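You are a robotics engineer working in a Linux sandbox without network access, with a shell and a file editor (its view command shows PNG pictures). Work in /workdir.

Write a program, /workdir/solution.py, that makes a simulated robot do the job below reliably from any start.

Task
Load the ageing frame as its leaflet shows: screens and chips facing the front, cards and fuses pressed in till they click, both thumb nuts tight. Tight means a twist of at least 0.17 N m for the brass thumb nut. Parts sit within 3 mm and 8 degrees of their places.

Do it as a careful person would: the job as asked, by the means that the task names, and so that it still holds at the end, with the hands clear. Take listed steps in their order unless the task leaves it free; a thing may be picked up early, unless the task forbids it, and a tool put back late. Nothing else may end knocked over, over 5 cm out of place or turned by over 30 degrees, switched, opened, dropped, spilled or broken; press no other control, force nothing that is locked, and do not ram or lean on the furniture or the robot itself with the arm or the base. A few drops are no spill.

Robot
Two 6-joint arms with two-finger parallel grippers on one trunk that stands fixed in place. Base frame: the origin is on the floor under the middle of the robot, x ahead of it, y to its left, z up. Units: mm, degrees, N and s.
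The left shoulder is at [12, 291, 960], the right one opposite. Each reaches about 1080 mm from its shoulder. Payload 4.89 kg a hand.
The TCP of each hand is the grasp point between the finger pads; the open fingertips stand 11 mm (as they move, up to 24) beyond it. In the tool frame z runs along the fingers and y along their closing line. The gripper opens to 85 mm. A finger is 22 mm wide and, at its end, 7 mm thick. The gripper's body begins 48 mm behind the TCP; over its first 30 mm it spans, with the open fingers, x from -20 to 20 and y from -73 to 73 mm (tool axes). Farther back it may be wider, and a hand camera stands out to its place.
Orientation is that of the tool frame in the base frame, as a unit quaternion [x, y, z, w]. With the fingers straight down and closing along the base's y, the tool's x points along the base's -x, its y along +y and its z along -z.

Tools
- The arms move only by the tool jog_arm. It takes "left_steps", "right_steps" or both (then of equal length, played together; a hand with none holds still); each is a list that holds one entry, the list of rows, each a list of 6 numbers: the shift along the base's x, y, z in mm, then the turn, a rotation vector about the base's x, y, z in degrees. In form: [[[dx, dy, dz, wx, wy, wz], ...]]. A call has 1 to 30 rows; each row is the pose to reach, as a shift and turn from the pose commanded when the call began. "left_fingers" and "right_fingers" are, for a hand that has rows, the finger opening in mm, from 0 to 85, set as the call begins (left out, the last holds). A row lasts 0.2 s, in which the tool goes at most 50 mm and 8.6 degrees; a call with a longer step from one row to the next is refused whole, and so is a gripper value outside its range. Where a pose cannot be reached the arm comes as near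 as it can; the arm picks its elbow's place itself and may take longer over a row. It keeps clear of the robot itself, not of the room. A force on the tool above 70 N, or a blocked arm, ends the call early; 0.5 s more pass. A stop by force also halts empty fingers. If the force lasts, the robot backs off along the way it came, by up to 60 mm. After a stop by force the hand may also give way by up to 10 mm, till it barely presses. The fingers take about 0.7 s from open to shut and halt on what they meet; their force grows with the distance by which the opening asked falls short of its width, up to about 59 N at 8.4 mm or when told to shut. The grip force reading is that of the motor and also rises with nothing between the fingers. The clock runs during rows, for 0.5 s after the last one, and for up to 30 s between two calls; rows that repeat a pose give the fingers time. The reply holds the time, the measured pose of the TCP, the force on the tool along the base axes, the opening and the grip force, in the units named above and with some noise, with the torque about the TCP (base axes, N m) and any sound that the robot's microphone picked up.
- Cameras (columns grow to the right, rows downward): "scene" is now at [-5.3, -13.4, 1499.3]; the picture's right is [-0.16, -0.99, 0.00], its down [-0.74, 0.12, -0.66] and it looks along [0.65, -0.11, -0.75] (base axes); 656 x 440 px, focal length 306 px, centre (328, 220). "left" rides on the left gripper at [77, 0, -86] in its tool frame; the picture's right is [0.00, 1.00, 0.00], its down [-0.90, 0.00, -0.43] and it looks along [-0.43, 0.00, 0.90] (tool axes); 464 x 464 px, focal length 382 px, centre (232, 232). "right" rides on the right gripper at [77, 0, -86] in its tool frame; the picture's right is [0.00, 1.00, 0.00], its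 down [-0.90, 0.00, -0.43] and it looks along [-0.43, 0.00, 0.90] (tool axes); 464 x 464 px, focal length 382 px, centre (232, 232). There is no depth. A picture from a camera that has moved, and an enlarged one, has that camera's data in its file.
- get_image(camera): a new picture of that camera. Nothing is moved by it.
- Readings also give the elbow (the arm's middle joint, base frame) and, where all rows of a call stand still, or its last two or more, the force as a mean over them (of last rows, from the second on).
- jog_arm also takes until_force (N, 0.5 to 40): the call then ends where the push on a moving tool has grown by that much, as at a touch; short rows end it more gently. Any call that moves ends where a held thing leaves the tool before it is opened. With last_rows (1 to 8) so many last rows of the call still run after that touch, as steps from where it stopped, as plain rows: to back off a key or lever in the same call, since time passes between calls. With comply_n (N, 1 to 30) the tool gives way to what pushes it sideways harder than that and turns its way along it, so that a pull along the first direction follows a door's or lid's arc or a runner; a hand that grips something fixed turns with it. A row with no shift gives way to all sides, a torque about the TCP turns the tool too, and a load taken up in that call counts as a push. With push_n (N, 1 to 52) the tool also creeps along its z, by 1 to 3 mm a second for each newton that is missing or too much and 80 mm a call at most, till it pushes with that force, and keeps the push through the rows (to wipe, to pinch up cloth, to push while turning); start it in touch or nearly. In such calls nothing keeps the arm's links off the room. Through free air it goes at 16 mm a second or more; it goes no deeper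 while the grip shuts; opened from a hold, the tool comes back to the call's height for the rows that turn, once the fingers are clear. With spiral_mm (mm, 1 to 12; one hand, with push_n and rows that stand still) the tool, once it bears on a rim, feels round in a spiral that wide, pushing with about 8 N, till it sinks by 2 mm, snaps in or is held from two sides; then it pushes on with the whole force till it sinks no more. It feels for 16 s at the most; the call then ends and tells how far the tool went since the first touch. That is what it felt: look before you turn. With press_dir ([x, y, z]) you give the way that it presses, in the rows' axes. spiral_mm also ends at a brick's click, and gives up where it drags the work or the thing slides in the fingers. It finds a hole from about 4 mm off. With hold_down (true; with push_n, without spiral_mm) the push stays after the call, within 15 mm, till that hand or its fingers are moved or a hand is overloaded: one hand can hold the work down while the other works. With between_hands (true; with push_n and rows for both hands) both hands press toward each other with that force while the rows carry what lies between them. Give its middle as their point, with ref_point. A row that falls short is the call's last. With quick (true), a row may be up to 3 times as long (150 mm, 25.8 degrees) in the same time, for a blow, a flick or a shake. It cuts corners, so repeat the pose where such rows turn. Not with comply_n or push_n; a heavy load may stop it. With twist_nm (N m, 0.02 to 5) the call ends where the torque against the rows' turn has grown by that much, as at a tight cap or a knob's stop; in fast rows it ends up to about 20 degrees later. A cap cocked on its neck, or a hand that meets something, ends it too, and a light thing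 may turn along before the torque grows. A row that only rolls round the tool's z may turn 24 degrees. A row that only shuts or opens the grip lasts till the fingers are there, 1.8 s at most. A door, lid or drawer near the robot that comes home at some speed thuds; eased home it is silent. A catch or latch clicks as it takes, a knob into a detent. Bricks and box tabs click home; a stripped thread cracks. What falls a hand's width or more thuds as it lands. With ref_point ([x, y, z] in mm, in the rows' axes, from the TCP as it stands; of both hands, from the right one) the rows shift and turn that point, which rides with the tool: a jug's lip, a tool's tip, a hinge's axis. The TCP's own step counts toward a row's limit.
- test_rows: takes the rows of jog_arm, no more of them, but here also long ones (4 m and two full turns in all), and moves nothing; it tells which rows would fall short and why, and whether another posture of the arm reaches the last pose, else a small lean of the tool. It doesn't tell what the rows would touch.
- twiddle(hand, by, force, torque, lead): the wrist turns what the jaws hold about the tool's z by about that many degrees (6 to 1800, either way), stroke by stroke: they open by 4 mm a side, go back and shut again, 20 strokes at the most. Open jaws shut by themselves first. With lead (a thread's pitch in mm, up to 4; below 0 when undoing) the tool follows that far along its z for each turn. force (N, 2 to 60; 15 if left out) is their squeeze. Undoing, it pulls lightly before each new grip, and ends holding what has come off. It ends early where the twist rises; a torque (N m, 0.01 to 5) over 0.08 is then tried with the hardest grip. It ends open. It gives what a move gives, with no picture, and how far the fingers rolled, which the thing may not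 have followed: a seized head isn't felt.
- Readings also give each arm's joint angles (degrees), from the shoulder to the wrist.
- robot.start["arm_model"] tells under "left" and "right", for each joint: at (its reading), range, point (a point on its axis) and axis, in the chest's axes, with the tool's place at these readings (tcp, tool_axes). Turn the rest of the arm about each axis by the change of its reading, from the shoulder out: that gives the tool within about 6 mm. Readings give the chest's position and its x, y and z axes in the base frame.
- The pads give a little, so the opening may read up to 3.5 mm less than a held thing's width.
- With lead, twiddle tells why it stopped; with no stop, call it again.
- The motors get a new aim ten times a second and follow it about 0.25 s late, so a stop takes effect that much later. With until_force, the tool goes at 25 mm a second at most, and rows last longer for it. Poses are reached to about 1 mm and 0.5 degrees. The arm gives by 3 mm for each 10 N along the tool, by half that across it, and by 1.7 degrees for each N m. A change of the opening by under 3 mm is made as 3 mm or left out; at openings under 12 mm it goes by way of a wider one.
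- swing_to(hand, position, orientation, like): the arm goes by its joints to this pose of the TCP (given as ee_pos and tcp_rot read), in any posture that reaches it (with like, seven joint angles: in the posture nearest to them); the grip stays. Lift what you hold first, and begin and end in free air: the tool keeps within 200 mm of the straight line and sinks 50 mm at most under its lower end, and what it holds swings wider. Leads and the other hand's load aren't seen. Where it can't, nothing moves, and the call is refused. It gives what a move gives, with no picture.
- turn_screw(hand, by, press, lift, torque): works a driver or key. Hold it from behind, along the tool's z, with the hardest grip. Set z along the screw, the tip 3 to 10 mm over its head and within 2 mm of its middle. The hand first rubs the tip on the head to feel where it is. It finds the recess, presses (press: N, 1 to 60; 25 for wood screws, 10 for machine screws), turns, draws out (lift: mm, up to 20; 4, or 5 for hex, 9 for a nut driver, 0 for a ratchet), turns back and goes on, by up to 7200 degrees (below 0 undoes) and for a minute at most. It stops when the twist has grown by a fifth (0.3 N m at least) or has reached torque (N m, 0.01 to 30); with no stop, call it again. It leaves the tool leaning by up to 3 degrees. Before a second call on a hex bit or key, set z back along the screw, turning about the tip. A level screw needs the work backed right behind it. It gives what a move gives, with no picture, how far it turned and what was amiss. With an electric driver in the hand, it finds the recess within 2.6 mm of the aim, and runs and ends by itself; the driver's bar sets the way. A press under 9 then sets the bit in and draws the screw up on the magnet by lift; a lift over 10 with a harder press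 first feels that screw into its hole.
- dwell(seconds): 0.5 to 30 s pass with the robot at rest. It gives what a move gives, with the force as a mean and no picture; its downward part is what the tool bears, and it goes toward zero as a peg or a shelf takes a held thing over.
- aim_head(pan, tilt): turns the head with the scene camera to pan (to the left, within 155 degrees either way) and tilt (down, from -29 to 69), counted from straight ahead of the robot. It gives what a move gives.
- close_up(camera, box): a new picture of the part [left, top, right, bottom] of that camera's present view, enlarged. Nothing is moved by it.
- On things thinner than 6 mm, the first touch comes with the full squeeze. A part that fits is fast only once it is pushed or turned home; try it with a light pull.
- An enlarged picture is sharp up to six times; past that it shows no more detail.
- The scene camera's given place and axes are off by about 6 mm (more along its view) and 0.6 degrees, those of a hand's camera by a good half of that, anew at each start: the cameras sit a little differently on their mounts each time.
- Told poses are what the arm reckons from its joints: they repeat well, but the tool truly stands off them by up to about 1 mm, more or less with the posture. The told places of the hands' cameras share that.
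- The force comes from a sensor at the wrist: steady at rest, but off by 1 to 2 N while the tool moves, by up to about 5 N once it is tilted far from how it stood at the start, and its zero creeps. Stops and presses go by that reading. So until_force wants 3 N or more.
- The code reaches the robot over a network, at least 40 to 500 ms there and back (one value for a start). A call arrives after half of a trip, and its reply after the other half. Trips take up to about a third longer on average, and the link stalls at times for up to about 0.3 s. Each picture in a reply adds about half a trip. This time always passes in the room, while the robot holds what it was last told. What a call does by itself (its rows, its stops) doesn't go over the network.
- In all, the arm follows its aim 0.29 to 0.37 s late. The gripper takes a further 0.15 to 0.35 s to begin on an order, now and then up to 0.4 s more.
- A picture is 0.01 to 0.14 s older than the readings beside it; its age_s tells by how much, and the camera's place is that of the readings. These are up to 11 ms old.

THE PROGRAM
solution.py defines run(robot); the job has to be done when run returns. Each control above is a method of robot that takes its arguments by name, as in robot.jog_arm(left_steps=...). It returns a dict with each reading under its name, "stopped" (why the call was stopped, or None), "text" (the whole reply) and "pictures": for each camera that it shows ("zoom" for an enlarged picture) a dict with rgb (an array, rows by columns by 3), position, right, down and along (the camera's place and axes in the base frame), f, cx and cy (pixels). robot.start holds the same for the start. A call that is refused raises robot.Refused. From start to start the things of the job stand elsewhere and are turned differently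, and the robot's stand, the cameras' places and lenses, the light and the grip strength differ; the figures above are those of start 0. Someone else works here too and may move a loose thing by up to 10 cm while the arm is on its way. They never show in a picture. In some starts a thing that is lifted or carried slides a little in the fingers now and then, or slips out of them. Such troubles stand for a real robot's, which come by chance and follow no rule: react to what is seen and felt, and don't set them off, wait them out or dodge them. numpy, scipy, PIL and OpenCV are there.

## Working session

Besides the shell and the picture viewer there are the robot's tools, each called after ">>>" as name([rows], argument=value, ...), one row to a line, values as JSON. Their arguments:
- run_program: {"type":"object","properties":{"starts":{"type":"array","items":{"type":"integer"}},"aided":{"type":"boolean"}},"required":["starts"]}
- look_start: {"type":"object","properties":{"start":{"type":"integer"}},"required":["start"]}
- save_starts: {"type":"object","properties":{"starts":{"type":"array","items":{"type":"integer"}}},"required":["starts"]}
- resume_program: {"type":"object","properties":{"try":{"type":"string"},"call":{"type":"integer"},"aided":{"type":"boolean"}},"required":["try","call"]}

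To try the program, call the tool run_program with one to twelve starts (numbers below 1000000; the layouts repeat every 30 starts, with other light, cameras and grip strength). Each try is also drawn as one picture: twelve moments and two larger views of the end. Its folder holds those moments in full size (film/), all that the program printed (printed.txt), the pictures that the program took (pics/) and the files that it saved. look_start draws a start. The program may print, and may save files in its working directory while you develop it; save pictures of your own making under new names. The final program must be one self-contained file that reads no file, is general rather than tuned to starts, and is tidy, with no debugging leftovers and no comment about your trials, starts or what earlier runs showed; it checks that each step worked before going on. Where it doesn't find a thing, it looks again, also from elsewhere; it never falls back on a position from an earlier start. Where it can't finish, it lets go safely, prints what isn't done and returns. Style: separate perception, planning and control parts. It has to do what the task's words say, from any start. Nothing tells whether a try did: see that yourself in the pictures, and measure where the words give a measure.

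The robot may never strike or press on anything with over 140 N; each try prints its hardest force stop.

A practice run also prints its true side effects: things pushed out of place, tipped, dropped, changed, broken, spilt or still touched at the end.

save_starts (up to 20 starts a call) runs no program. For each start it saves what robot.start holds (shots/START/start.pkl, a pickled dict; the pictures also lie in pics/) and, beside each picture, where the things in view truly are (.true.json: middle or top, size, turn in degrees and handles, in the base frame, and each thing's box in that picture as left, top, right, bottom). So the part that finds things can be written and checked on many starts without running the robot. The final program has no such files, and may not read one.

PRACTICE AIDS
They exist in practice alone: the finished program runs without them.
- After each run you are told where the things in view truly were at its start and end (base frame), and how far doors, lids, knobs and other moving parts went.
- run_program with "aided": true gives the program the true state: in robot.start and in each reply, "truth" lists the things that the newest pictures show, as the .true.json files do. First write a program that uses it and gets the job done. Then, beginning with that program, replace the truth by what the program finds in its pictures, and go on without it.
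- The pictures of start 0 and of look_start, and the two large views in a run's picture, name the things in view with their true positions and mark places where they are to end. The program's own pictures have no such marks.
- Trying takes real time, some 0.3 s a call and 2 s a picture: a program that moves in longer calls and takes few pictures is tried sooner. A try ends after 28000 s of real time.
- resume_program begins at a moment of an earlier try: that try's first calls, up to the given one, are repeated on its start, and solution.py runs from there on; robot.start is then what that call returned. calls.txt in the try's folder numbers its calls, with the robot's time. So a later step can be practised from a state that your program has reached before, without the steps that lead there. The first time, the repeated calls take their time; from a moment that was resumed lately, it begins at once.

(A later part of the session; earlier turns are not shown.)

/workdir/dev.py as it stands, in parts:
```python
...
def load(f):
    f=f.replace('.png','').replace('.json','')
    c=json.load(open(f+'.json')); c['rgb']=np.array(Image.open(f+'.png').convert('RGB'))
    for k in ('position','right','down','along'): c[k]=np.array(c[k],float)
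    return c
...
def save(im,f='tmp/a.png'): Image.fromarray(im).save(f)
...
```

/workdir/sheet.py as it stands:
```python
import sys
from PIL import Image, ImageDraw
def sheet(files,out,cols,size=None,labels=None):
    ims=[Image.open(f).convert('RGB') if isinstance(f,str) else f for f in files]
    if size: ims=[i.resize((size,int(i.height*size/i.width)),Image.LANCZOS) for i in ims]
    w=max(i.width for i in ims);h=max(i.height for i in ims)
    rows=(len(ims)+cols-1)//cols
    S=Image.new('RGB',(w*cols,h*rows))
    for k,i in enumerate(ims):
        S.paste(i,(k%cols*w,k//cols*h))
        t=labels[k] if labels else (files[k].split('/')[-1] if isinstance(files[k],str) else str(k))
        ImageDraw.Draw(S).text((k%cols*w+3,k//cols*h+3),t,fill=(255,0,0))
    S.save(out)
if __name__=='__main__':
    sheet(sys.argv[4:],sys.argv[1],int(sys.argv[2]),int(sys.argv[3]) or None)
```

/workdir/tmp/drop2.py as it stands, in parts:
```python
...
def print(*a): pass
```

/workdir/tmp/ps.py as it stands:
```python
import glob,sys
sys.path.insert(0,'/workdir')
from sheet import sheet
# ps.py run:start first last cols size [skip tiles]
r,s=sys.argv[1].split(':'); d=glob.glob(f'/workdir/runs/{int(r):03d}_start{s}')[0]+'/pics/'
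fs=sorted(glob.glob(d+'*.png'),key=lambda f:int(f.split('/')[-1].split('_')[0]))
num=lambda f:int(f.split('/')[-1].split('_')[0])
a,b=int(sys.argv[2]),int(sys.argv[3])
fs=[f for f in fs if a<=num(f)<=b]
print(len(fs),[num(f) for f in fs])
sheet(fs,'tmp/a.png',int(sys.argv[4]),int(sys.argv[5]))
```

```bash
cd /workdir && cat src/74_station.py src/76_trip.py
```

```text
class Station:
    """The robot at the bench: it takes its hands about, and keeps what is known of the bench up to date."""

    def __init__(self, robot):
        self.link = Link(robot)
        self.arms = [Arm(self.link, side) for side in ("right", "left")]
        self.scene = Camera(self.link, "scene", self.arms)
        self.cameras = {arm: Camera(self.link, arm.side, self.arms, arm) for arm in self.arms}
        self.bench = self.planner = None

    def travel(self, arm, pose, opening=None, load=(), but=(), stride=45.0):
        """Takes a hand to a pose, over whatever is in the way; a load is carried low. Tells whether it arrived."""
        carrying = hand_solids(arm.width) + list(load) + ([] if opening is None else hand_solids(opening))
        obstacles = self.bench.obstacles(but, unknown=True) if self.bench else []
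        route = find_route(arm.chain, arm.pose, pose, carrying, obstacles, BENCH_HEIGHT + (0 if load else 70))
        if route is None:
            log('NO ROUTE', arm.side, pose[:3, 3])  #dev
            return False
        up, across, down = paced(route[0], 20.0), paced(route[1], stride), paced(route[2], 20.0)
        if opening and clearance(carried(arm.pose, hand_solids(opening)), obstacles) < 10 and opening > arm.width + 3:
            return arm.follow(up) and arm.follow(across + across[-1:] + down, opening)
        return arm.follow(up + up[-1:] + across + across[-1:] + down, opening)

    def park(self, arms):
        for arm in arms:
            pose = shift(380, np.copysign(400, arm.chain.points[0, 1]), 1100) @ FINGERS_DOWN
            if length(step_between(arm.pose, pose)) > 10 and not self.travel(arm, pose):
                arm.move(raised(arm.pose, 80), 15)
                self.travel(arm, pose)

    def call_up(self, arm):
        """Makes an arm ready for work, with the other one out of its way."""
        self.park([other for other in self.arms if other is not arm])
        if self.cameras[arm].mount is None:
            fit = self.calibrate(arm, self.socket_views(arm), (1, 1, 0.7, 0.15))
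            arm.bias = self.bench.frame @ inverse(fit.pose)

    def socket_views(self, arm):
        """Pictures of the frame's sockets from several sides."""
        camera, frame, views = self.cameras[arm], self.bench.frame, []
        for x, spin, least_lean, distance in ((-70, 0, 0, 200), (80, 0, 0, 200), (6, 90, 0, 250), (6, 180, 25, 210),
                                              (-70, 180, 0, 200), (80, 180, 0, 200)):
            for lean in range(least_lean, 41, 10):
                pose = viewpoint(arm.chain, camera.seat, carry(frame, (x, 43, 0)), yaw_of(frame) + spin, lean, distance)
                if arm.chain.solve(pose) is not None and self.travel(arm, pose, WIDE_OPEN):
                    views.append(camera.look())
                    break
        return views

    def calibrate(self, arm, views, frame_spread):
        """Finds the place of an arm's camera, and the frame as that arm reckons."""
        hiding = carried(self.bench.frame, STUDS) + [solid for thing in self.bench.things for solid in thing.solids()]
        fit, self.cameras[arm].mount = calibrate_on_frame(views, self.bench.frame, frame_spread, (4, 0.5), hiding)
        log('calibrated', arm.side, fit.pose[:3, 3], yaw_of(fit.pose), fit.values, fit.support)  #dev
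        return fit

    def feel_top(self, arm, spot):
        """Height of a surface, by a light touch with the shut fingers; None if it isn't near where it was seen."""
        tool = spot @ FINGERS_DOWN @ shift(z=-tip_reach(0))
        if not self.travel(arm, raised(tool, 40), 0):
            return None
        arm.set_fingers(0)
        touched = arm.feel(raised(tool, 6), 4, 4.0) or arm.feel(raised(tool, -4), 4, 1.0)
        if touched:
            arm.press(6)
        off = arm.pose[2, 3] - tool[2, 3]
        log('feel top', touched, off)  #dev
        arm.move(raised(arm.pose, 30), 8)
        return spot[2, 3] + off if touched and abs(off) < 2.5 else None

    def set_up(self):
        """Finds the frame. Where that fails, the head turns to look again."""
        pan, tilt = self.link.readings["head pan, tilt"]
        for aside in (0, 10, -25, 35, -60):
            self.park(self.arms)
            if aside:
                self.scene.aim(pan + aside, tilt)
            if self.locate_frame():
                return
        raise Trouble("the frame wasn't found")

    def locate_frame(self):
        """Finds the frame, first with the scene camera and then with a hand's, and calibrates both on it."""
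        arm, view = self.arms[0], self.scene.look()
        ahead = view.on_plane(view.centre, BENCH_HEIGHT + FRAME_HEIGHT)
        frame, _ = find_frame([view], ahead, 399, range(-90, 91, 3), 3.0)
        view = self.scene.look(carry(frame, FRAME_BODY), 1.25)
        rough, score = find_frame([view], frame[:3, 3], 24, yaw_of(frame) + np.arange(-4, 4.1), 1.5)
        log('frame', rough[:3, 3], yaw_of(rough), score)  #dev
        if score < 0.5:
            return False
        self.bench = bench = Bench(rough)
        self.planner = Planner(bench, self.arms)
        self.cameras[arm].mount = None
        views = self.socket_views(arm)
        if len(views) < 2:
            return False
        bench.frame, _ = find_frame(views, rough[:3, 3], 39, yaw_of(rough) + np.arange(-2, 2.1), 1.5)
        fit = self.calibrate(arm, views, (10, 10, 3, 1.5))
        if fit.support < 0.6:
            return False
        bench.frame = fit.pose
        top = self.feel_top(arm, bench.frame @ shift(0, -45))
        if top is not None:
            bench.frame = raised(bench.frame, top - bench.frame[2, 3])
            bench.frame = self.calibrate(arm, views, (3, 3, 0.05, 1.0)).pose
        apart = (bench.frame - rough)[:3, 3] @ view.told[:3, :3]
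        _, self.scene.mount = calibrate_on_frame([view], bench.frame, (0.01,) * 4, (6, 0.6),
                                                 carried(bench.frame, STUDS), apart)
        return True

    def survey(self):
        """Finds the loose parts anew with the scene camera, and those that it misses with a hand's."""
        self.park(self.arms)
        bench = self.bench
        view = self.scene.look(carry(bench.ground, bench.AREA), tiles=2)
        if bench.leaflet is None:
            bench.leaflet = find_leaflet(view, bench)
        bench.update(view, [kind for kind in KINDS if kind is not FUSE])
        if bench.fuse_rack is None:
            self.locate_fuse_rack(view)
        bench.update(view, [FUSE])
        self.search(view)
        bench.surveyed = True

    def locate_fuse_rack(self, view):
        """Looks closely at the places where the scene camera shows something like the fuses' rack."""
        bench = self.bench
        for rough in fuse_rack_candidates(view, bench):
            views = []
            for spins in ((0, 180), (90, -90)):
                camera = self.look_at(rough[:3, 3], 230, spins)
                if camera:
                    views.append(camera.look())
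            fit, holders = refine_fuse_rack(views, rough, bench.obstacles())
            log('rack', bench.local(fit.pose[:3, 3]), fit.values, fit.support, holders)  #dev
            if fit.support + 0.1 * holders > 1.0:
                bench.fuse_rack = fit.pose
                return

    def look_at(self, point, distance, spins=(0, 90, -90, 180)):
        """Brings a hand's camera to bear on a point, and gives that camera, or None."""
        seats = {arm: camera.seat for arm, camera in self.cameras.items()}
        for arm, pose in self.planner.lookouts(point, distance, spins, seats):
            self.call_up(arm)
            if self.travel(arm, pose, WIDE_OPEN):
                return self.cameras[arm]
        return None

    def search(self, overview):
        """Looks for missing parts with a hand's camera: at what an overview shows, where they were, then all over.

        It goes over the bench from three sides, as a thin part doesn't show from its edge.
        """
        bench = self.bench
        self.follow_up(overview)
        while bench.lost:
            thing = bench.lost.pop()
            if thing.kind in bench.missing():
                bench.things.append(thing)
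                self.study(thing)
        spots = list(carry(bench.ground, box((-260, -20, 220), (-110, 110), [0])))
        if bench.last_loss is not None:
            spots.append(np.r_[bench.last_loss[:2], bench.height])
            spots.sort(key=lambda spot: length(spot - bench.last_loss))
        for spins, spot in itertools.product(((0, 90, -90, 180), (90, -90, 180), (180, -90, 90)), spots):
            if not bench.missing():
                break
            log('search', [kind.name for kind in bench.missing()], bench.local(spot))  #dev
            camera = self.look_at(spot, 380, spins)
            if camera:
                view = camera.look(tiles=2)
                bench.update(view, bench.missing())
                self.follow_up(view)

    def follow_up(self, view):
        """Studies the parts that have just turned up, and then any patch of a missing part's colour."""
        bench = self.bench
        near = bench.frame[:3, 3] if bench.last_loss is None else bench.last_loss
        for thing in [thing for thing in bench.things if thing.doubtful and thing.kind is not FUSE]:
            self.study(thing)
        for kind in bench.missing():
            for spot in sorted(traces(view, kind, bench), key=lambda spot: length(spot - near))[:3]:
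                thing = Thing(kind, shift(*spot - kind.centre))
                log('trace', kind.name, bench.local(spot))  #dev
                if kind in bench.missing() and not bench.is_decoy(thing):
                    bench.things.append(thing)
                    self.study(thing)

    def study(self, thing):
        """Looks at a part from several sides till its pose is beyond doubt, whichever way it lies."""
        bench, kind = self.bench, thing.kind
        views, fit = [], Fit(None, thing.pose)
        for spins in ((0, 180), (90, -90), (180, 0), (-90, 90)):
            pose = fit.pose if fit.support > 0.45 else thing.pose
            spot, reach = carry(pose, kind.centre), kind.span + 35
            camera = self.look_at(spot, 380 if kind is BAR else 215, spins)
            if camera is None:
                continue
            views.append(camera.look(surroundings(Thing(kind, pose), 20) if fit.support > 0.8
                                     else spot + reach * np.r_[np.eye(3), -np.eye(3)]))
            if len(views) > 1:
                fit = any_pose(views, kind, pose, bench.obstacles([thing]), bench.of_colour(kind.cue, thing))
                log('study', kind.name, len(views), show(self, fit.pose), fit.support, fit.count, truth_off(self, Thing(kind, fit.pose)))  #dev
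            enough = 0.8 if len(views) > 2 else 0.88 if kind is DISPLAY else 0.95
            nothing_there = len(views) == 3 and not fit.count
            if fit.support > enough or nothing_there:
                break
        if fit.support > 0.7:
            thing.pose, thing.views, thing.doubtful = bench.settled(kind, fit.pose, thing), views, False
        else:
            bench.dismiss(thing)
            for view in views:
                bench.add_new(view, kind)

    def inspect(self, camera, thing):
        """Takes a close picture of a part and corrects its pose by it. Tells whether it lies as was thought."""
        bench, kind = self.bench, thing.kind
        view = camera.look(surroundings(thing, 16))
        hiding = bench.obstacles([thing])
        fit = resting_pose([view], kind, thing.pose, hiding)
        log('inspect', kind.name, len(thing.views), show(self, fit.pose), 'moved', step_between(thing.pose, fit.pose), fit.support, fit.count)  #dev
        if fit.support < 0.45 and fit.count > 20:
            bench.lose(thing)
            bench.update(camera.look(tiles=2))
            return False
        if thing.views:
            together = resting_pose([view] + thing.views, kind, thing.pose, hiding)
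            log('  together', step_between(thing.pose, together.pose), together.support, together.count)  #dev
            moved = length(carry(fit.pose, kind.middle) - thing.middle)
            thing.doubtful = together.support < 0.75 * fit.support or moved > 3
            fit = together
        else:
            turned_round = length(step_between(thing.pose, fit.pose)[3:]) > 90
            thing.doubtful = turned_round or fit.support < (0.65 if kind in (BAR, DISPLAY) else 0.87)
        if thing.doubtful:
            thing.views = []
        else:
            thing.pose = bench.settled(kind, fit.pose, thing)
            bench.note_holder(thing)
        return not thing.doubtful

    def check_seat(self, camera, thing):
        """Fits a part, in a new close picture, near the pose where it should sit."""
        return seated_pose(camera.look(surroundings(thing, 16)), thing.kind, thing.pose, self.bench.obstacles([thing]))

    def review(self, seats):
        """Looks the filled seats over, closely where there is a doubt. Empties those whose part is out of place.

        Which way a card faces shows only from its front or back.
        """
        bench = self.bench
        self.park(self.arms)
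        overview = self.scene.look(bench.over_frame, 1.1)
        for seat, thing in [(seat, seat.thing) for seat in seats if seat.thing]:
            fit = seated_pose(overview, thing.kind, thing.pose, bench.obstacles([thing]))
            log('review', seat.name, step_between(thing.pose, fit.pose), fit.support, fit.count)  #dev
            for spins in ((90, -90), (-90, 90)) if thing.kind in CARDS else ((0, 180), (90, -90), (180, 0)):
                if fit.support > 0.45 and sits_at(thing.pose, fit.pose):
                    break
                camera = self.look_at(thing.middle, 220, spins)
                if camera:
                    fit = self.check_seat(camera, thing)
                    log('  closely', step_between(thing.pose, fit.pose), fit.support, fit.count)  #dev
            if fit.count > 20 and not (fit.support > 0.45 and sits_at(thing.pose, fit.pose)):
                print(f"{seat.name}: it is out of place")
                seat.thing = None
                bench.lose(thing)
class Trip:
    """Carries out one move: takes the part, brings it to its target and leaves it there."""

    TIGHT = 0.25
    FUSE_CREEP = 0.6
    RETRY_SHIFTS = ((0, 0), (0.7, 0), (0, 0), (0, 0.9), (0, -0.9), (-0.9, 0))

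    def __init__(self, station, move):
        self.station, self.bench, self.planner = station, station.bench, station.planner
        self.thing, self.kind, self.arm, self.grip = move.thing, move.thing.kind, move.arm, move.grip
        self.target, self.seat, self.makeshift = move.target, move.seat, move.makeshift
        self.camera = station.cameras[self.arm]
        self.held, self.sure = None, True

    def run(self):
        self.station.call_up(self.arm)
        self.sight()
        origin = self.thing.pose
        try:
            self.take()
            if self.seat and self.set_in():
                self.let_go()
                self.confirm()
            elif self.seat or not self.put_down(self.target):
                self.put_down(origin)
                self.fail("it didn't go in")
        finally:
            if self.held is not None:
                self.abandon()

    def fail(self, reason):
        self.thing.failed.append(self.grip)
        raise Mishap(reason)

    def go_to_sighting(self, pose):
        place, opening = self.planner.sighting(self.arm, pose @ self.grip.pose, self.kind)
        return self.station.travel(self.arm, place, opening or self.grip.opening)

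    def sight(self):
        """Looks at the part from near its grip, and makes sure that the grip still suits."""
        if not self.go_to_sighting(self.thing.pose):
            self.fail("there is no way to it")
        if not self.station.inspect(self.camera, self.thing):
            raise Mishap("it doesn't lie as it was last seen")
        pose = raised(self.thing.pose, 0.4 * self.grip.by_touch)
        if self.planner.holding_cost(self.arm, self.grip, pose, self.planner.obstacles(self.thing)) == np.inf:
            raise Mishap("the grip doesn't suit")

    def take(self):
        arm, grip, thing = self.arm, self.grip, self.thing
        tool = thing.pose @ grip.pose
        if not self.station.travel(arm, over(tool, 30), grip.opening):
            self.fail("there is no way to it")
        arm.settle(over(tool, 30))
        thing.views = []
        for height, stride in ((6, 4.0), (-2.5 * grip.by_touch, 1.0)):
            if arm.feel(over(arm.pose, over(tool, height)[2, 3] - arm.pose[2, 3]), 4, stride):
                break
        short = arm.pose[2, 3] - tool[2, 3]
        gripped = short < 1.5 and grip.least_width < arm.set_fingers(0) < grip.width + 2.0
        slack = inverse(arm.pose) @ tool
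        log('take', short, arm.width, slack[:3, 3], rotvec_of(slack))  #dev
        if not gripped:
            self.let_go()
            thing.doubtful = True
            self.fail("the fingers didn't get hold of it")
        self.held = nudge(np.r_[slack[:3, 3], rotvec_of(slack)] * (1, 0, 1, 0, 1, 0)) @ inverse(grip.pose)
        self.lift(14)

    @property
    def part(self):
        """The held part's pose."""
        return self.arm.pose @ self.held

    def height_over(self, pose):
        return self.part[2, 3] - pose[2, 3]

    def lift(self, height):
        self.arm.ease()
        self.arm.move(raised(self.arm.pose, height), 4)
        self.check_hold()

    def check_hold(self):
        if self.arm.width < self.grip.least_width:
            self.thing.pose = self.part
            self.bench.lose(self.thing)
            self.held = None
            self.arm.ease()
            self.arm.move(raised(self.arm.pose, 40), 10, self.grip.opening)
            raise Mishap("it slipped out of the fingers")

    def hover_height(self, pose, entry):
        """The least height over a pose at which the hand and the part have room to move sideways."""
        solids = hand_solids(self.arm.width) + carried(self.held, self.kind.bulk)
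        obstacles = self.bench.obstacles([self.thing])
        for height in entry + np.arange(8, 60, 6):
            if clearance(carried(raised(pose, height) @ inverse(self.held), solids), obstacles) >= 6.0:
                return height
        return entry + 8

    def bring(self, pose, height):
        """Carries the part to a height over a pose. Tells whether it arrived."""
        tool = raised(pose, height) @ inverse(self.held)
        arrived = (length(step_between(self.arm.pose, tool)) < 6
                   or self.station.travel(self.arm, tool, stride=35, load=carried(self.held, self.kind.bulk),
                                          but=[self.thing]))
        self.check_hold()
        return arrived

    def look_in_hand(self):
        """Measures how the part sits in the fingers, or finds that this isn't sure. Gives the hand's picture."""
        arm, thing = self.arm, self.thing
        thing.pose = self.part
        points = surroundings(thing, 14)
        views = [self.camera.look(points), self.station.scene.look(points, 1.3)]
        fit = held_pose(views, self.kind, arm.pose, self.held, self.grip.width, self.bench.obstacles([thing]))
        log('in hand', fit.values, fit.support, fit.count, 'truth', truth_off(self.station, thing))  #dev
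        self.sure = fit.support > 0.55 or fit.count < 20
        if fit.support > 0.55:
            thing.pose, self.held = fit.pose, inverse(arm.pose) @ fit.pose
        return views[0]

    def approach(self, pose, entry, strict=False):
        """Lines the part up over a pose and lowers it till it touches. Tells whether it got there.

        If strict, it only does so when it is sure how the part sits in the fingers.
        """
        arm, bench = self.arm, self.bench
        hover = self.hover_height(pose, entry)
        if not self.bring(pose, hover):
            return False
        view = self.look_in_hand()
        if strict and not self.sure:
            return False
        if self.kind is FUSE or self.kind in CARDS:
            frame = frame_as_seen(view, bench.frame, [each for thing in bench.things for each in thing.solids()])
            log('frame as seen', frame.values, frame.support, frame.count)  #dev
            if frame.support > 0.7 and frame.count > 40:
                pose = frame.pose @ inverse(bench.frame) @ pose
        arm.settle(raised(pose, hover) @ inverse(self.held))
        log('above', show(self.station, self.part))  #dev
        for height, stride in ((entry + 2.5, 3.0), (-3.0, 1.0)):
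            if arm.feel(raised(arm.pose, height - self.height_over(pose)), 4, stride):
                break
        log('contact', show(self.station, self.part))  #dev
        self.check_hold()
        return True

    def back_out(self, pose, entry):
        self.lift(max(self.hover_height(pose, entry) - self.height_over(pose), 3.0))

    def lies_at(self, pose, height):
        """Whether a new look shows the held part in line with a pose, and no higher over it than this."""
        self.look_in_hand()
        off = step_between(pose, self.part)
        log('lies at', off)  #dev
        return self.sure and length(off[:2]) < 2.5 and -2.5 < off[2] < height and length(off[3:]) < 6.0

    @property
    def clicked(self):
        return self.station.link.clicked

    def set_in(self):
        """Brings the part home in its seat. Tells whether it went in.

        Under the hard push that a fuse needs the hand creeps away from the shoulder, so it starts a little short.
        """
        drive = self.push_in if self.seat.clicks else self.screw_down if self.kind is NUT else self.slip_in
        inward = -turn(Z * self.arm.chain.bearing(self.target[:3, 3]))[:3, :2]
        self.station.link.clicked = False
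        for aside in np.add(self.RETRY_SHIFTS, (self.FUSE_CREEP * (self.kind is FUSE), 0)):
            aim = shift(*inward @ aside) @ self.target
            if self.approach(aim, self.seat.entry, strict=True) and drive(self.target, self.seat.entry):
                return True
            self.back_out(self.target, self.seat.entry)
        return False

    def push_in(self, pose, entry):
        """Pushes a card or a fuse into its socket. Tells whether it is in, with or without its click."""
        arm = self.arm
        for force, highest in ((12, entry + 3.0), (26, entry + 0.3), (40, entry)):
            if not self.clicked and self.height_over(pose) < highest:
                arm.shove(force, self.height_over(pose))
                log('push', force, show(self.station, self.part))  #dev
        arm.ease()
        log('eased', show(self.station, self.part))  #dev
        self.check_hold()
        return self.clicked or (self.height_over(pose) < entry - 2.5 and self.lies_at(pose, entry - 2.5))

    def find_opening(self, pose, entry):
        """If the part bears on the rim of its hole or slot: pushes lightly, and then feels round for it."""
        for options in ({}, {"spiral_mm": 2.5}):
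            if entry - 2.5 < self.height_over(pose) < entry + 3.0:
                self.arm.press(10, **options)
                self.arm.ease()
                log('opening', options, show(self.station, self.part))  #dev
                self.check_hold()

    def slip_in(self, pose, entry):
        """Lets a part down onto its pins or into its slot. Tells whether it is down."""
        self.find_opening(pose, entry)
        if self.height_over(pose) > 1.5:
            self.arm.feel(raised(self.arm.pose, -3 - self.height_over(pose)), 8, 1.0)
            log('deeper', show(self.station, self.part))  #dev
            self.check_hold()
        return self.lies_at(pose, min(entry - 2.5, 5.5))

    def screw_down(self, pose, entry):
        """Runs a nut down its stud. Tells whether it is tight; if it isn't, it is in the fingers again."""
        arm = self.arm
        self.find_opening(pose, entry)
        height = self.height_over(pose)
        if height > entry - 2.5:
            return False
        for _ in range(6):
            reply = arm.twiddle(1800, self.TIGHT, THREAD_PITCH)
            height = max(height - THREAD_PITCH * reply["fingers rolled"] / 360, 0.0)
            log('twiddle', reply['stopped'], height, show(self.station, self.part))  #dev
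            if "torque asked for" in (reply["stopped"] or "") and height < 2.5:
                return True
            if self.height_over(pose) > height + 1.5:
                arm.feel(raised(arm.pose, height - self.height_over(pose)), 5, 2.0)
        for _ in range(4):
            arm.twiddle(-1800, 2 * self.TIGHT, -THREAD_PITCH)
            if arm.width < self.grip.width + 2.5:
                return False
        self.let_go()
        raise Trouble("a thumb nut neither tightens nor comes off")

    def goes_into_holder(self, pose, entry):
        """Lets the part down into a rack. Where its pose in the fingers isn't sure, the depth alone has to tell."""
        return self.slip_in(pose, entry) or not self.sure and self.height_over(pose) < entry - 2.5

    def put_down(self, rest):
        """Leaves the part at a rest, or where it came from. Tells whether it did.

        A card leans one way or the other in its rack, so its pose there is in doubt.
        """
        thing, kind = self.thing, self.kind
        entry = HOLDER_DEPTHS[kind] if stands_in_holder(kind, rest) and not self.makeshift else 0.0
        for aside in (0.0, 1.5, -1.5):
            pose = rest @ shift(y=aside if entry else 0.0)
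            if self.approach(pose, max(entry, 4.0)) and (not entry or self.goes_into_holder(pose, entry)):
                thing.pose = self.bench.settled(kind, self.part, thing)
                as_planned = self.sure and self.height_over(pose) < 1.5 and not self.makeshift and kind not in CARDS
                thing.doubtful = not as_planned or thing.lies and (kind is not FUSE or self.seat is not None)
                thing.failed, thing.cramped = thing.failed if self.seat else [], False
                self.let_go()
                return True
            self.back_out(pose, entry)
        return False

    def abandon(self):
        """Sets the part down on whatever is under it."""
        self.arm.ease()
        self.arm.feel(raised(self.arm.pose, self.bench.height - 2 - self.part[2, 3]), 5, 3.0)
        self.thing.pose, self.thing.doubtful = self.part, True
        self.let_go()

    def let_go(self):
        self.arm.ease()
        self.arm.set_fingers(self.grip.opening)
        self.held = None
        self.arm.move(over(self.arm.pose, 25), 6)

    def press_home(self):
        """Presses on the part's top with the shut fingers till it clicks. Tells whether it is home."""
        arm, pose = self.arm, self.thing.pose @ shift(z=self.kind.height)
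        grip = self.planner.press_grip(arm, self.thing, pose)
        if grip is None or not self.station.travel(arm, raised(pose, 20) @ grip.pose, 0):
            return False
        arm.settle(raised(pose, 15) @ grip.pose)
        home = (self.target @ shift(z=self.kind.height) @ grip.pose)[2, 3]
        if arm.feel(raised(arm.pose, home - 2 - arm.pose[2, 3]), 5, 1.5):
            for force in (26, 40, 40):
                if not self.clicked and arm.pose[2, 3] < home + self.seat.entry:
                    arm.shove(force, 5.0)
            arm.ease()
        proud = arm.pose[2, 3] - home
        log('pressed home', self.clicked, proud)  #dev
        arm.move(raised(arm.pose, 25), 6)
        return self.clicked or abs(proud) < 1.0

    def confirm(self):
        """Looks whether the part sits in its seat, and presses it home if it hasn't clicked yet."""
        thing = self.thing
        thing.pose = self.target
        self.go_to_sighting(self.target)
        fit = self.station.check_seat(self.camera, thing)
        off = step_between(self.target, fit.pose)
        log('seated', show(self.station, fit.pose), fit.support, truth_near(self.station, thing))  #dev
        unclicked = self.seat.clicks and not self.clicked
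        if fit.support < (0.72 if unclicked else 0.6):
            self.bench.lose(thing)
            raise Mishap("it isn't in its seat")
        thing.pose = fit.pose
        if not (sits_at(raised(self.target, off[2]), fit.pose) and self.press_home() if unclicked
                else sits_at(self.target, fit.pose)):
            self.fail("it doesn't sit right")
        thing.pose, thing.fitted, self.seat.thing = self.target, True, thing
```

```bash
cd /workdir && cat > tmp/endsheet.py <<'E'
import glob,sys,json
from PIL import Image, ImageDraw
run=sys.argv[1]
ds=sorted(glob.glob(f'/workdir/runs/{run}_start*'))
ims=[]
for d in ds:
    fs=sorted(glob.glob(d+'/pics/*_zoom.json'),key=lambda f:int(f.split('/')[-1].split('_')[0]))
    best=None
    for f in fs:
        j=json.load(open(f))
        p=j.get('position') or j.get('camera',{}).get('position')
        if p and p[2]>1400: best=f
    im=Image.open(best[:-5]+'.png').convert('RGB'); 
    print(d.split('/')[-1],best.split('/')[-1],im.size,len(fs))
    im.thumbnail((640,520)); ImageDraw.Draw(im).text((4,4),d.split('/')[-1],fill=(255,255,0)); ims.append(im)
for k in range(0,len(ims),6):
    S=Image.new('RGB',(1920,1040))
    for i,im in enumerate(ims[k:k+6]): S.paste(im,(640*(i%3),520*(i//3)))
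    S.save(f'/workdir/tmp/end{k//6}.png')
E
python3 tmp/endsheet.py 045
```

```text
045_start231 624_zoom.json (656, 440) 119
045_start236 607_zoom.json (656, 440) 104
045_start237 651_zoom.json (656, 440) 111
045_start238 597_zoom.json (656, 440) 109
045_start262 604_zoom.json (656, 440) 103
045_start263 583_zoom.json (656, 440) 103
045_start265 591_zoom.json (656, 440) 105
045_start269 640_zoom.json (656, 440) 122
045_start302 644_zoom.json (656, 440) 117
045_start341 749_zoom.json (656, 440) 140
045_start615 624_zoom.json (656, 440) 109
045_start7024 670_zoom.json (656, 440) 141
```

View /workdir/tmp/end0.png

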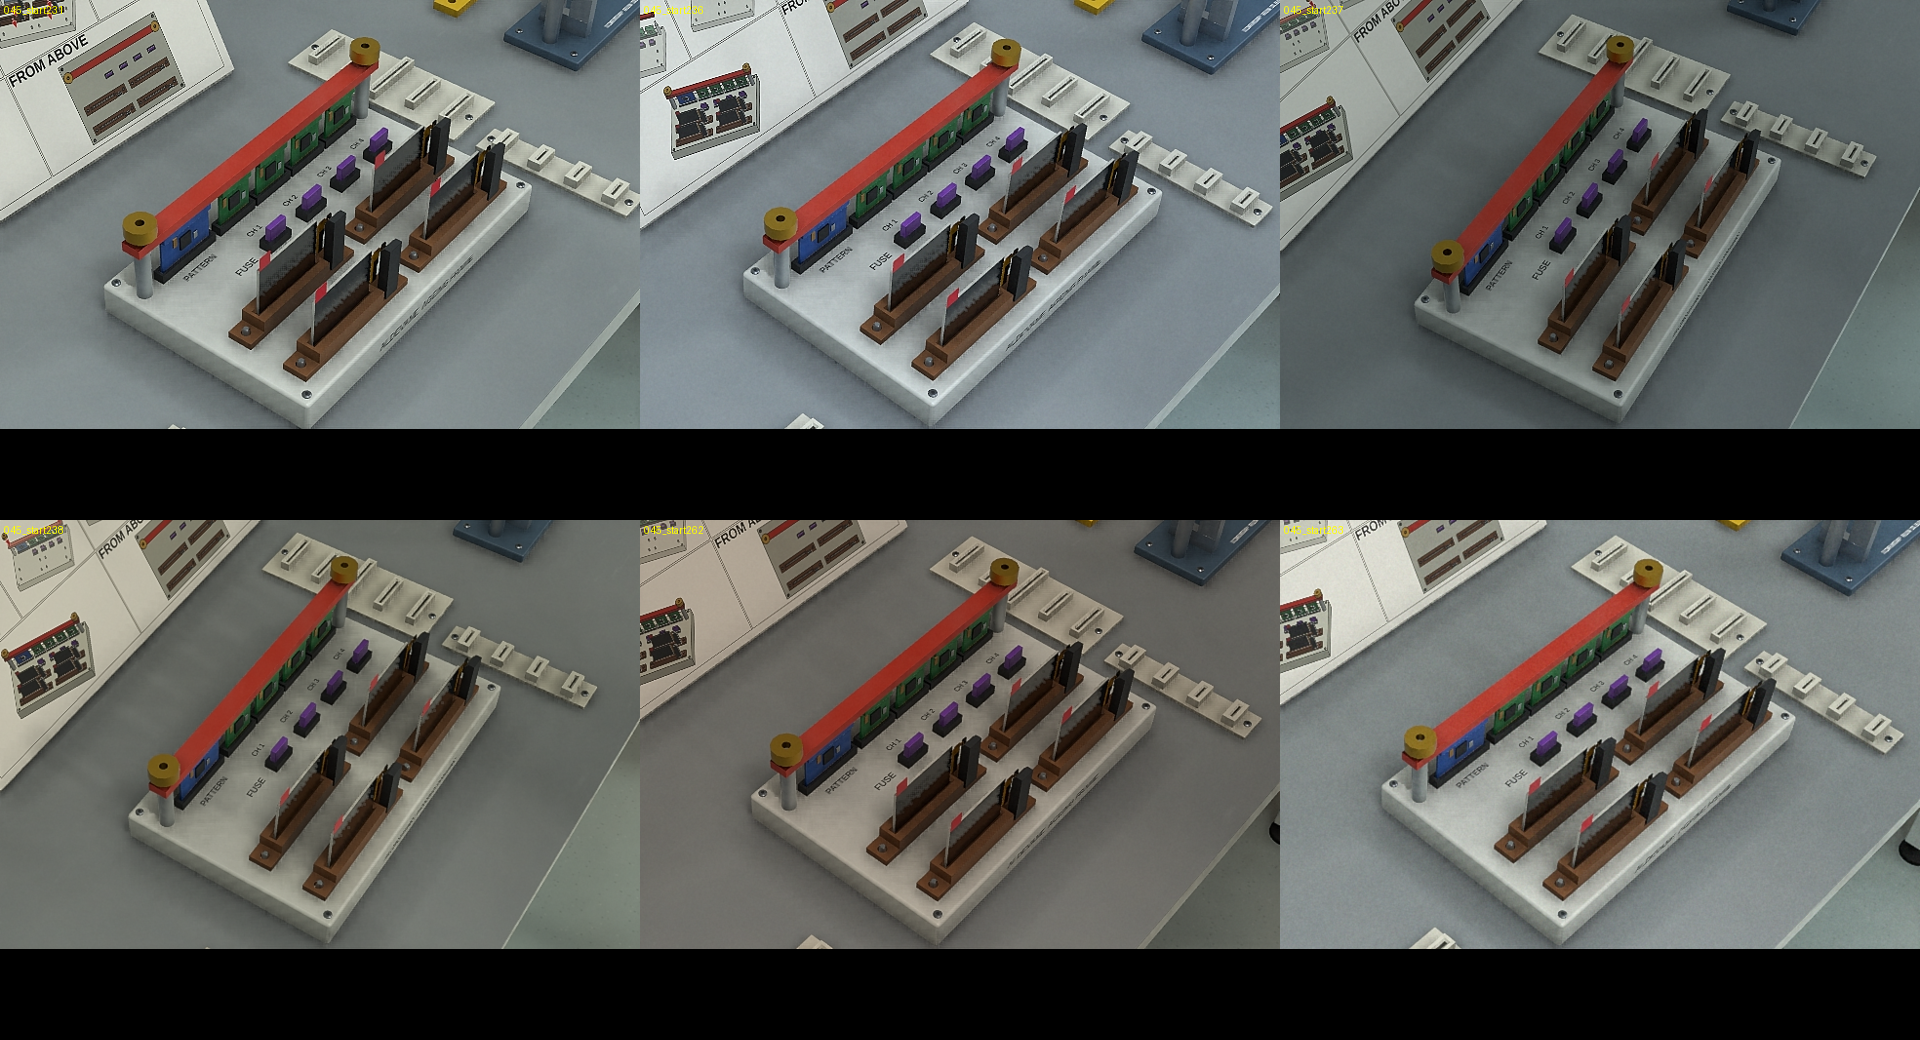

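View /workdir/tmp/end1.png

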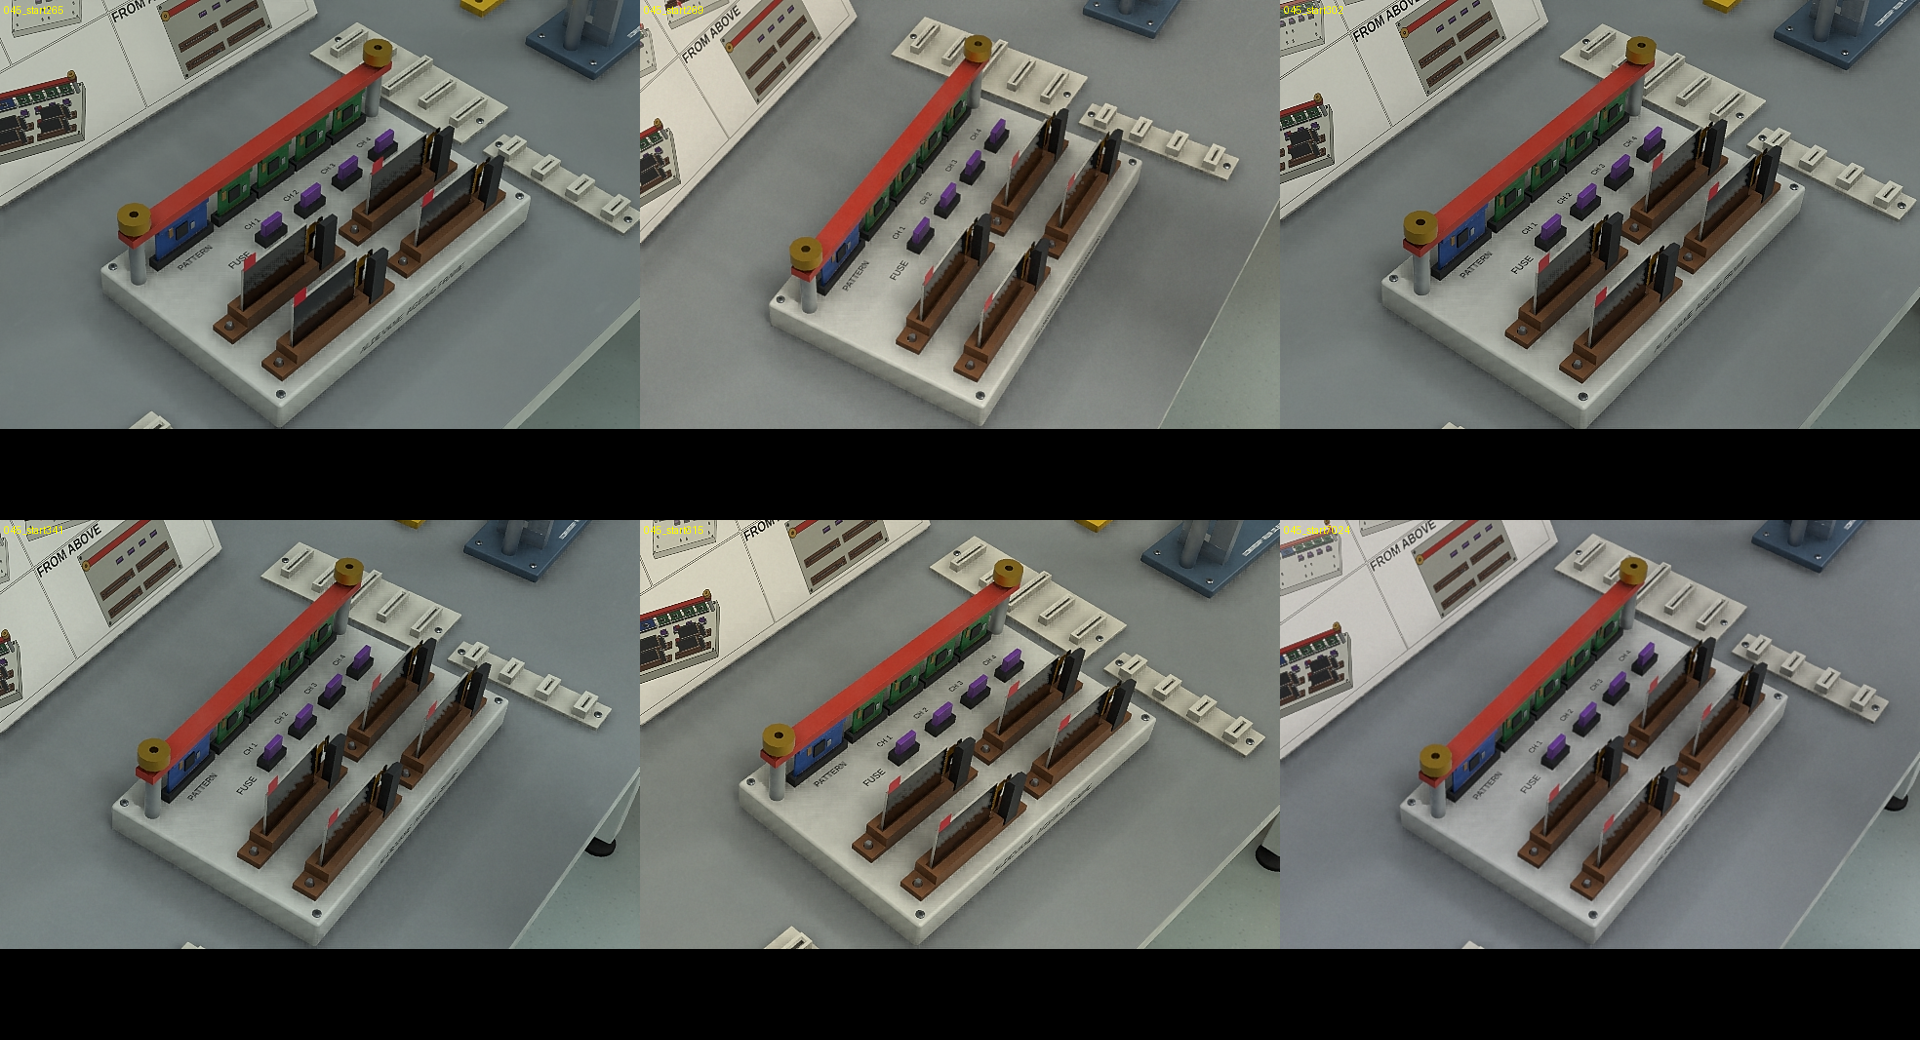

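```bash
cd /workdir && python3 tmp/ps.py 45:7024 560 670 6 320; sed -n 520,614p runs/045_start7024/calls.txt | awk '{printf "%s:%s:%s  ", $1,$2,$4} END{print ""}'
```

```text
40 [560, 561, 563, 564, 566, 567, 570, 571, 573, 574, 577, 578, 581, 582, 590, 591, 593, 594, 598, 599, 601, 602, 607, 608, 614, 624, 625, 633, 634, 638, 640, 642, 644, 646, 655, 656, 663, 664, 668, 670]
520:1337.4:close_up  521:1337.7:close_up  522:1342.7:jog_arm  523:1344.9:jog_arm  524:1345.1:close_up  525:1345.3:close_up  526:1350.2:jog_arm  527:1354.9:jog_arm  528:1355.1:close_up  529:1355.4:close_up  530:1360.6:jog_arm  531:1362.0:jog_arm  532:1363.4:jog_arm  533:1364.6:jog_arm  534:1365.9:jog_arm  535:1367.5:jog_arm  536:1367.7:close_up  537:1368.0:close_up  538:1373.0:jog_arm  539:1373.2:close_up  540:1373.5:close_up  541:1378.5:jog_arm  542:1380.0:jog_arm  543:1381.7:jog_arm  544:1381.9:close_up  545:1382.2:close_up  546:1386.9:jog_arm  547:1387.1:close_up  548:1387.4:close_up  549:1392.5:jog_arm  550:1393.7:jog_arm  551:1395.0:jog_arm  552:1396.8:jog_arm  553:1396.9:close_up  554:1397.4:close_up  555:1402.2:jog_arm  556:1404.1:jog_arm  557:1405.5:jog_arm  558:1407.5:jog_arm  559:1409.7:jog_arm  560:1409.9:close_up  561:1413.3:jog_arm  562:1414.7:jog_arm  563:1416.1:jog_arm  564:1417.5:jog_arm  565:1419.7:jog_arm  566:1421.7:jog_arm  567:1423.2:jog_arm  568:1425.0:jog_arm  569:1429.7:jog_arm  570:1429.9:close_up  571:1430.2:close_up  572:1435.1:jog_arm  573:1436.5:jog_arm  574:1437.8:jog_arm  575:1440.6:jog_arm  576:1444.0:jog_arm  577:1445.7:jog_arm  578:1445.9:close_up  579:1446.1:close_up  580:1451.0:jog_arm  581:1453.0:jog_arm  582:1455.4:jog_arm  583:1455.6:close_up  584:1459.4:jog_arm  585:1459.6:close_up  586:1463.9:jog_arm  587:1464.1:close_up  588:1474.9:jog_arm  589:1475.1:close_up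  590:1486.4:jog_arm  591:1486.6:close_up  592:1489.7:jog_arm  593:1491.1:jog_arm  594:1492.5:jog_arm  595:1494.7:jog_arm  596:1496.7:jog_arm  597:1498.3:jog_arm  598:1500.0:jog_arm  599:1504.0:jog_arm  600:1504.2:close_up  601:1504.4:close_up  602:1509.1:jog_arm  603:1510.5:jog_arm  604:1511.9:jog_arm  605:1514.7:jog_arm  606:1518.6:jog_arm  607:1518.8:close_up  608:1519.0:close_up  609:1524.0:jog_arm  610:1526.0:jog_arm  611:1528.4:jog_arm  612:1528.6:close_up  613:1531.9:jog_arm  614:1532.1:close_up  
```

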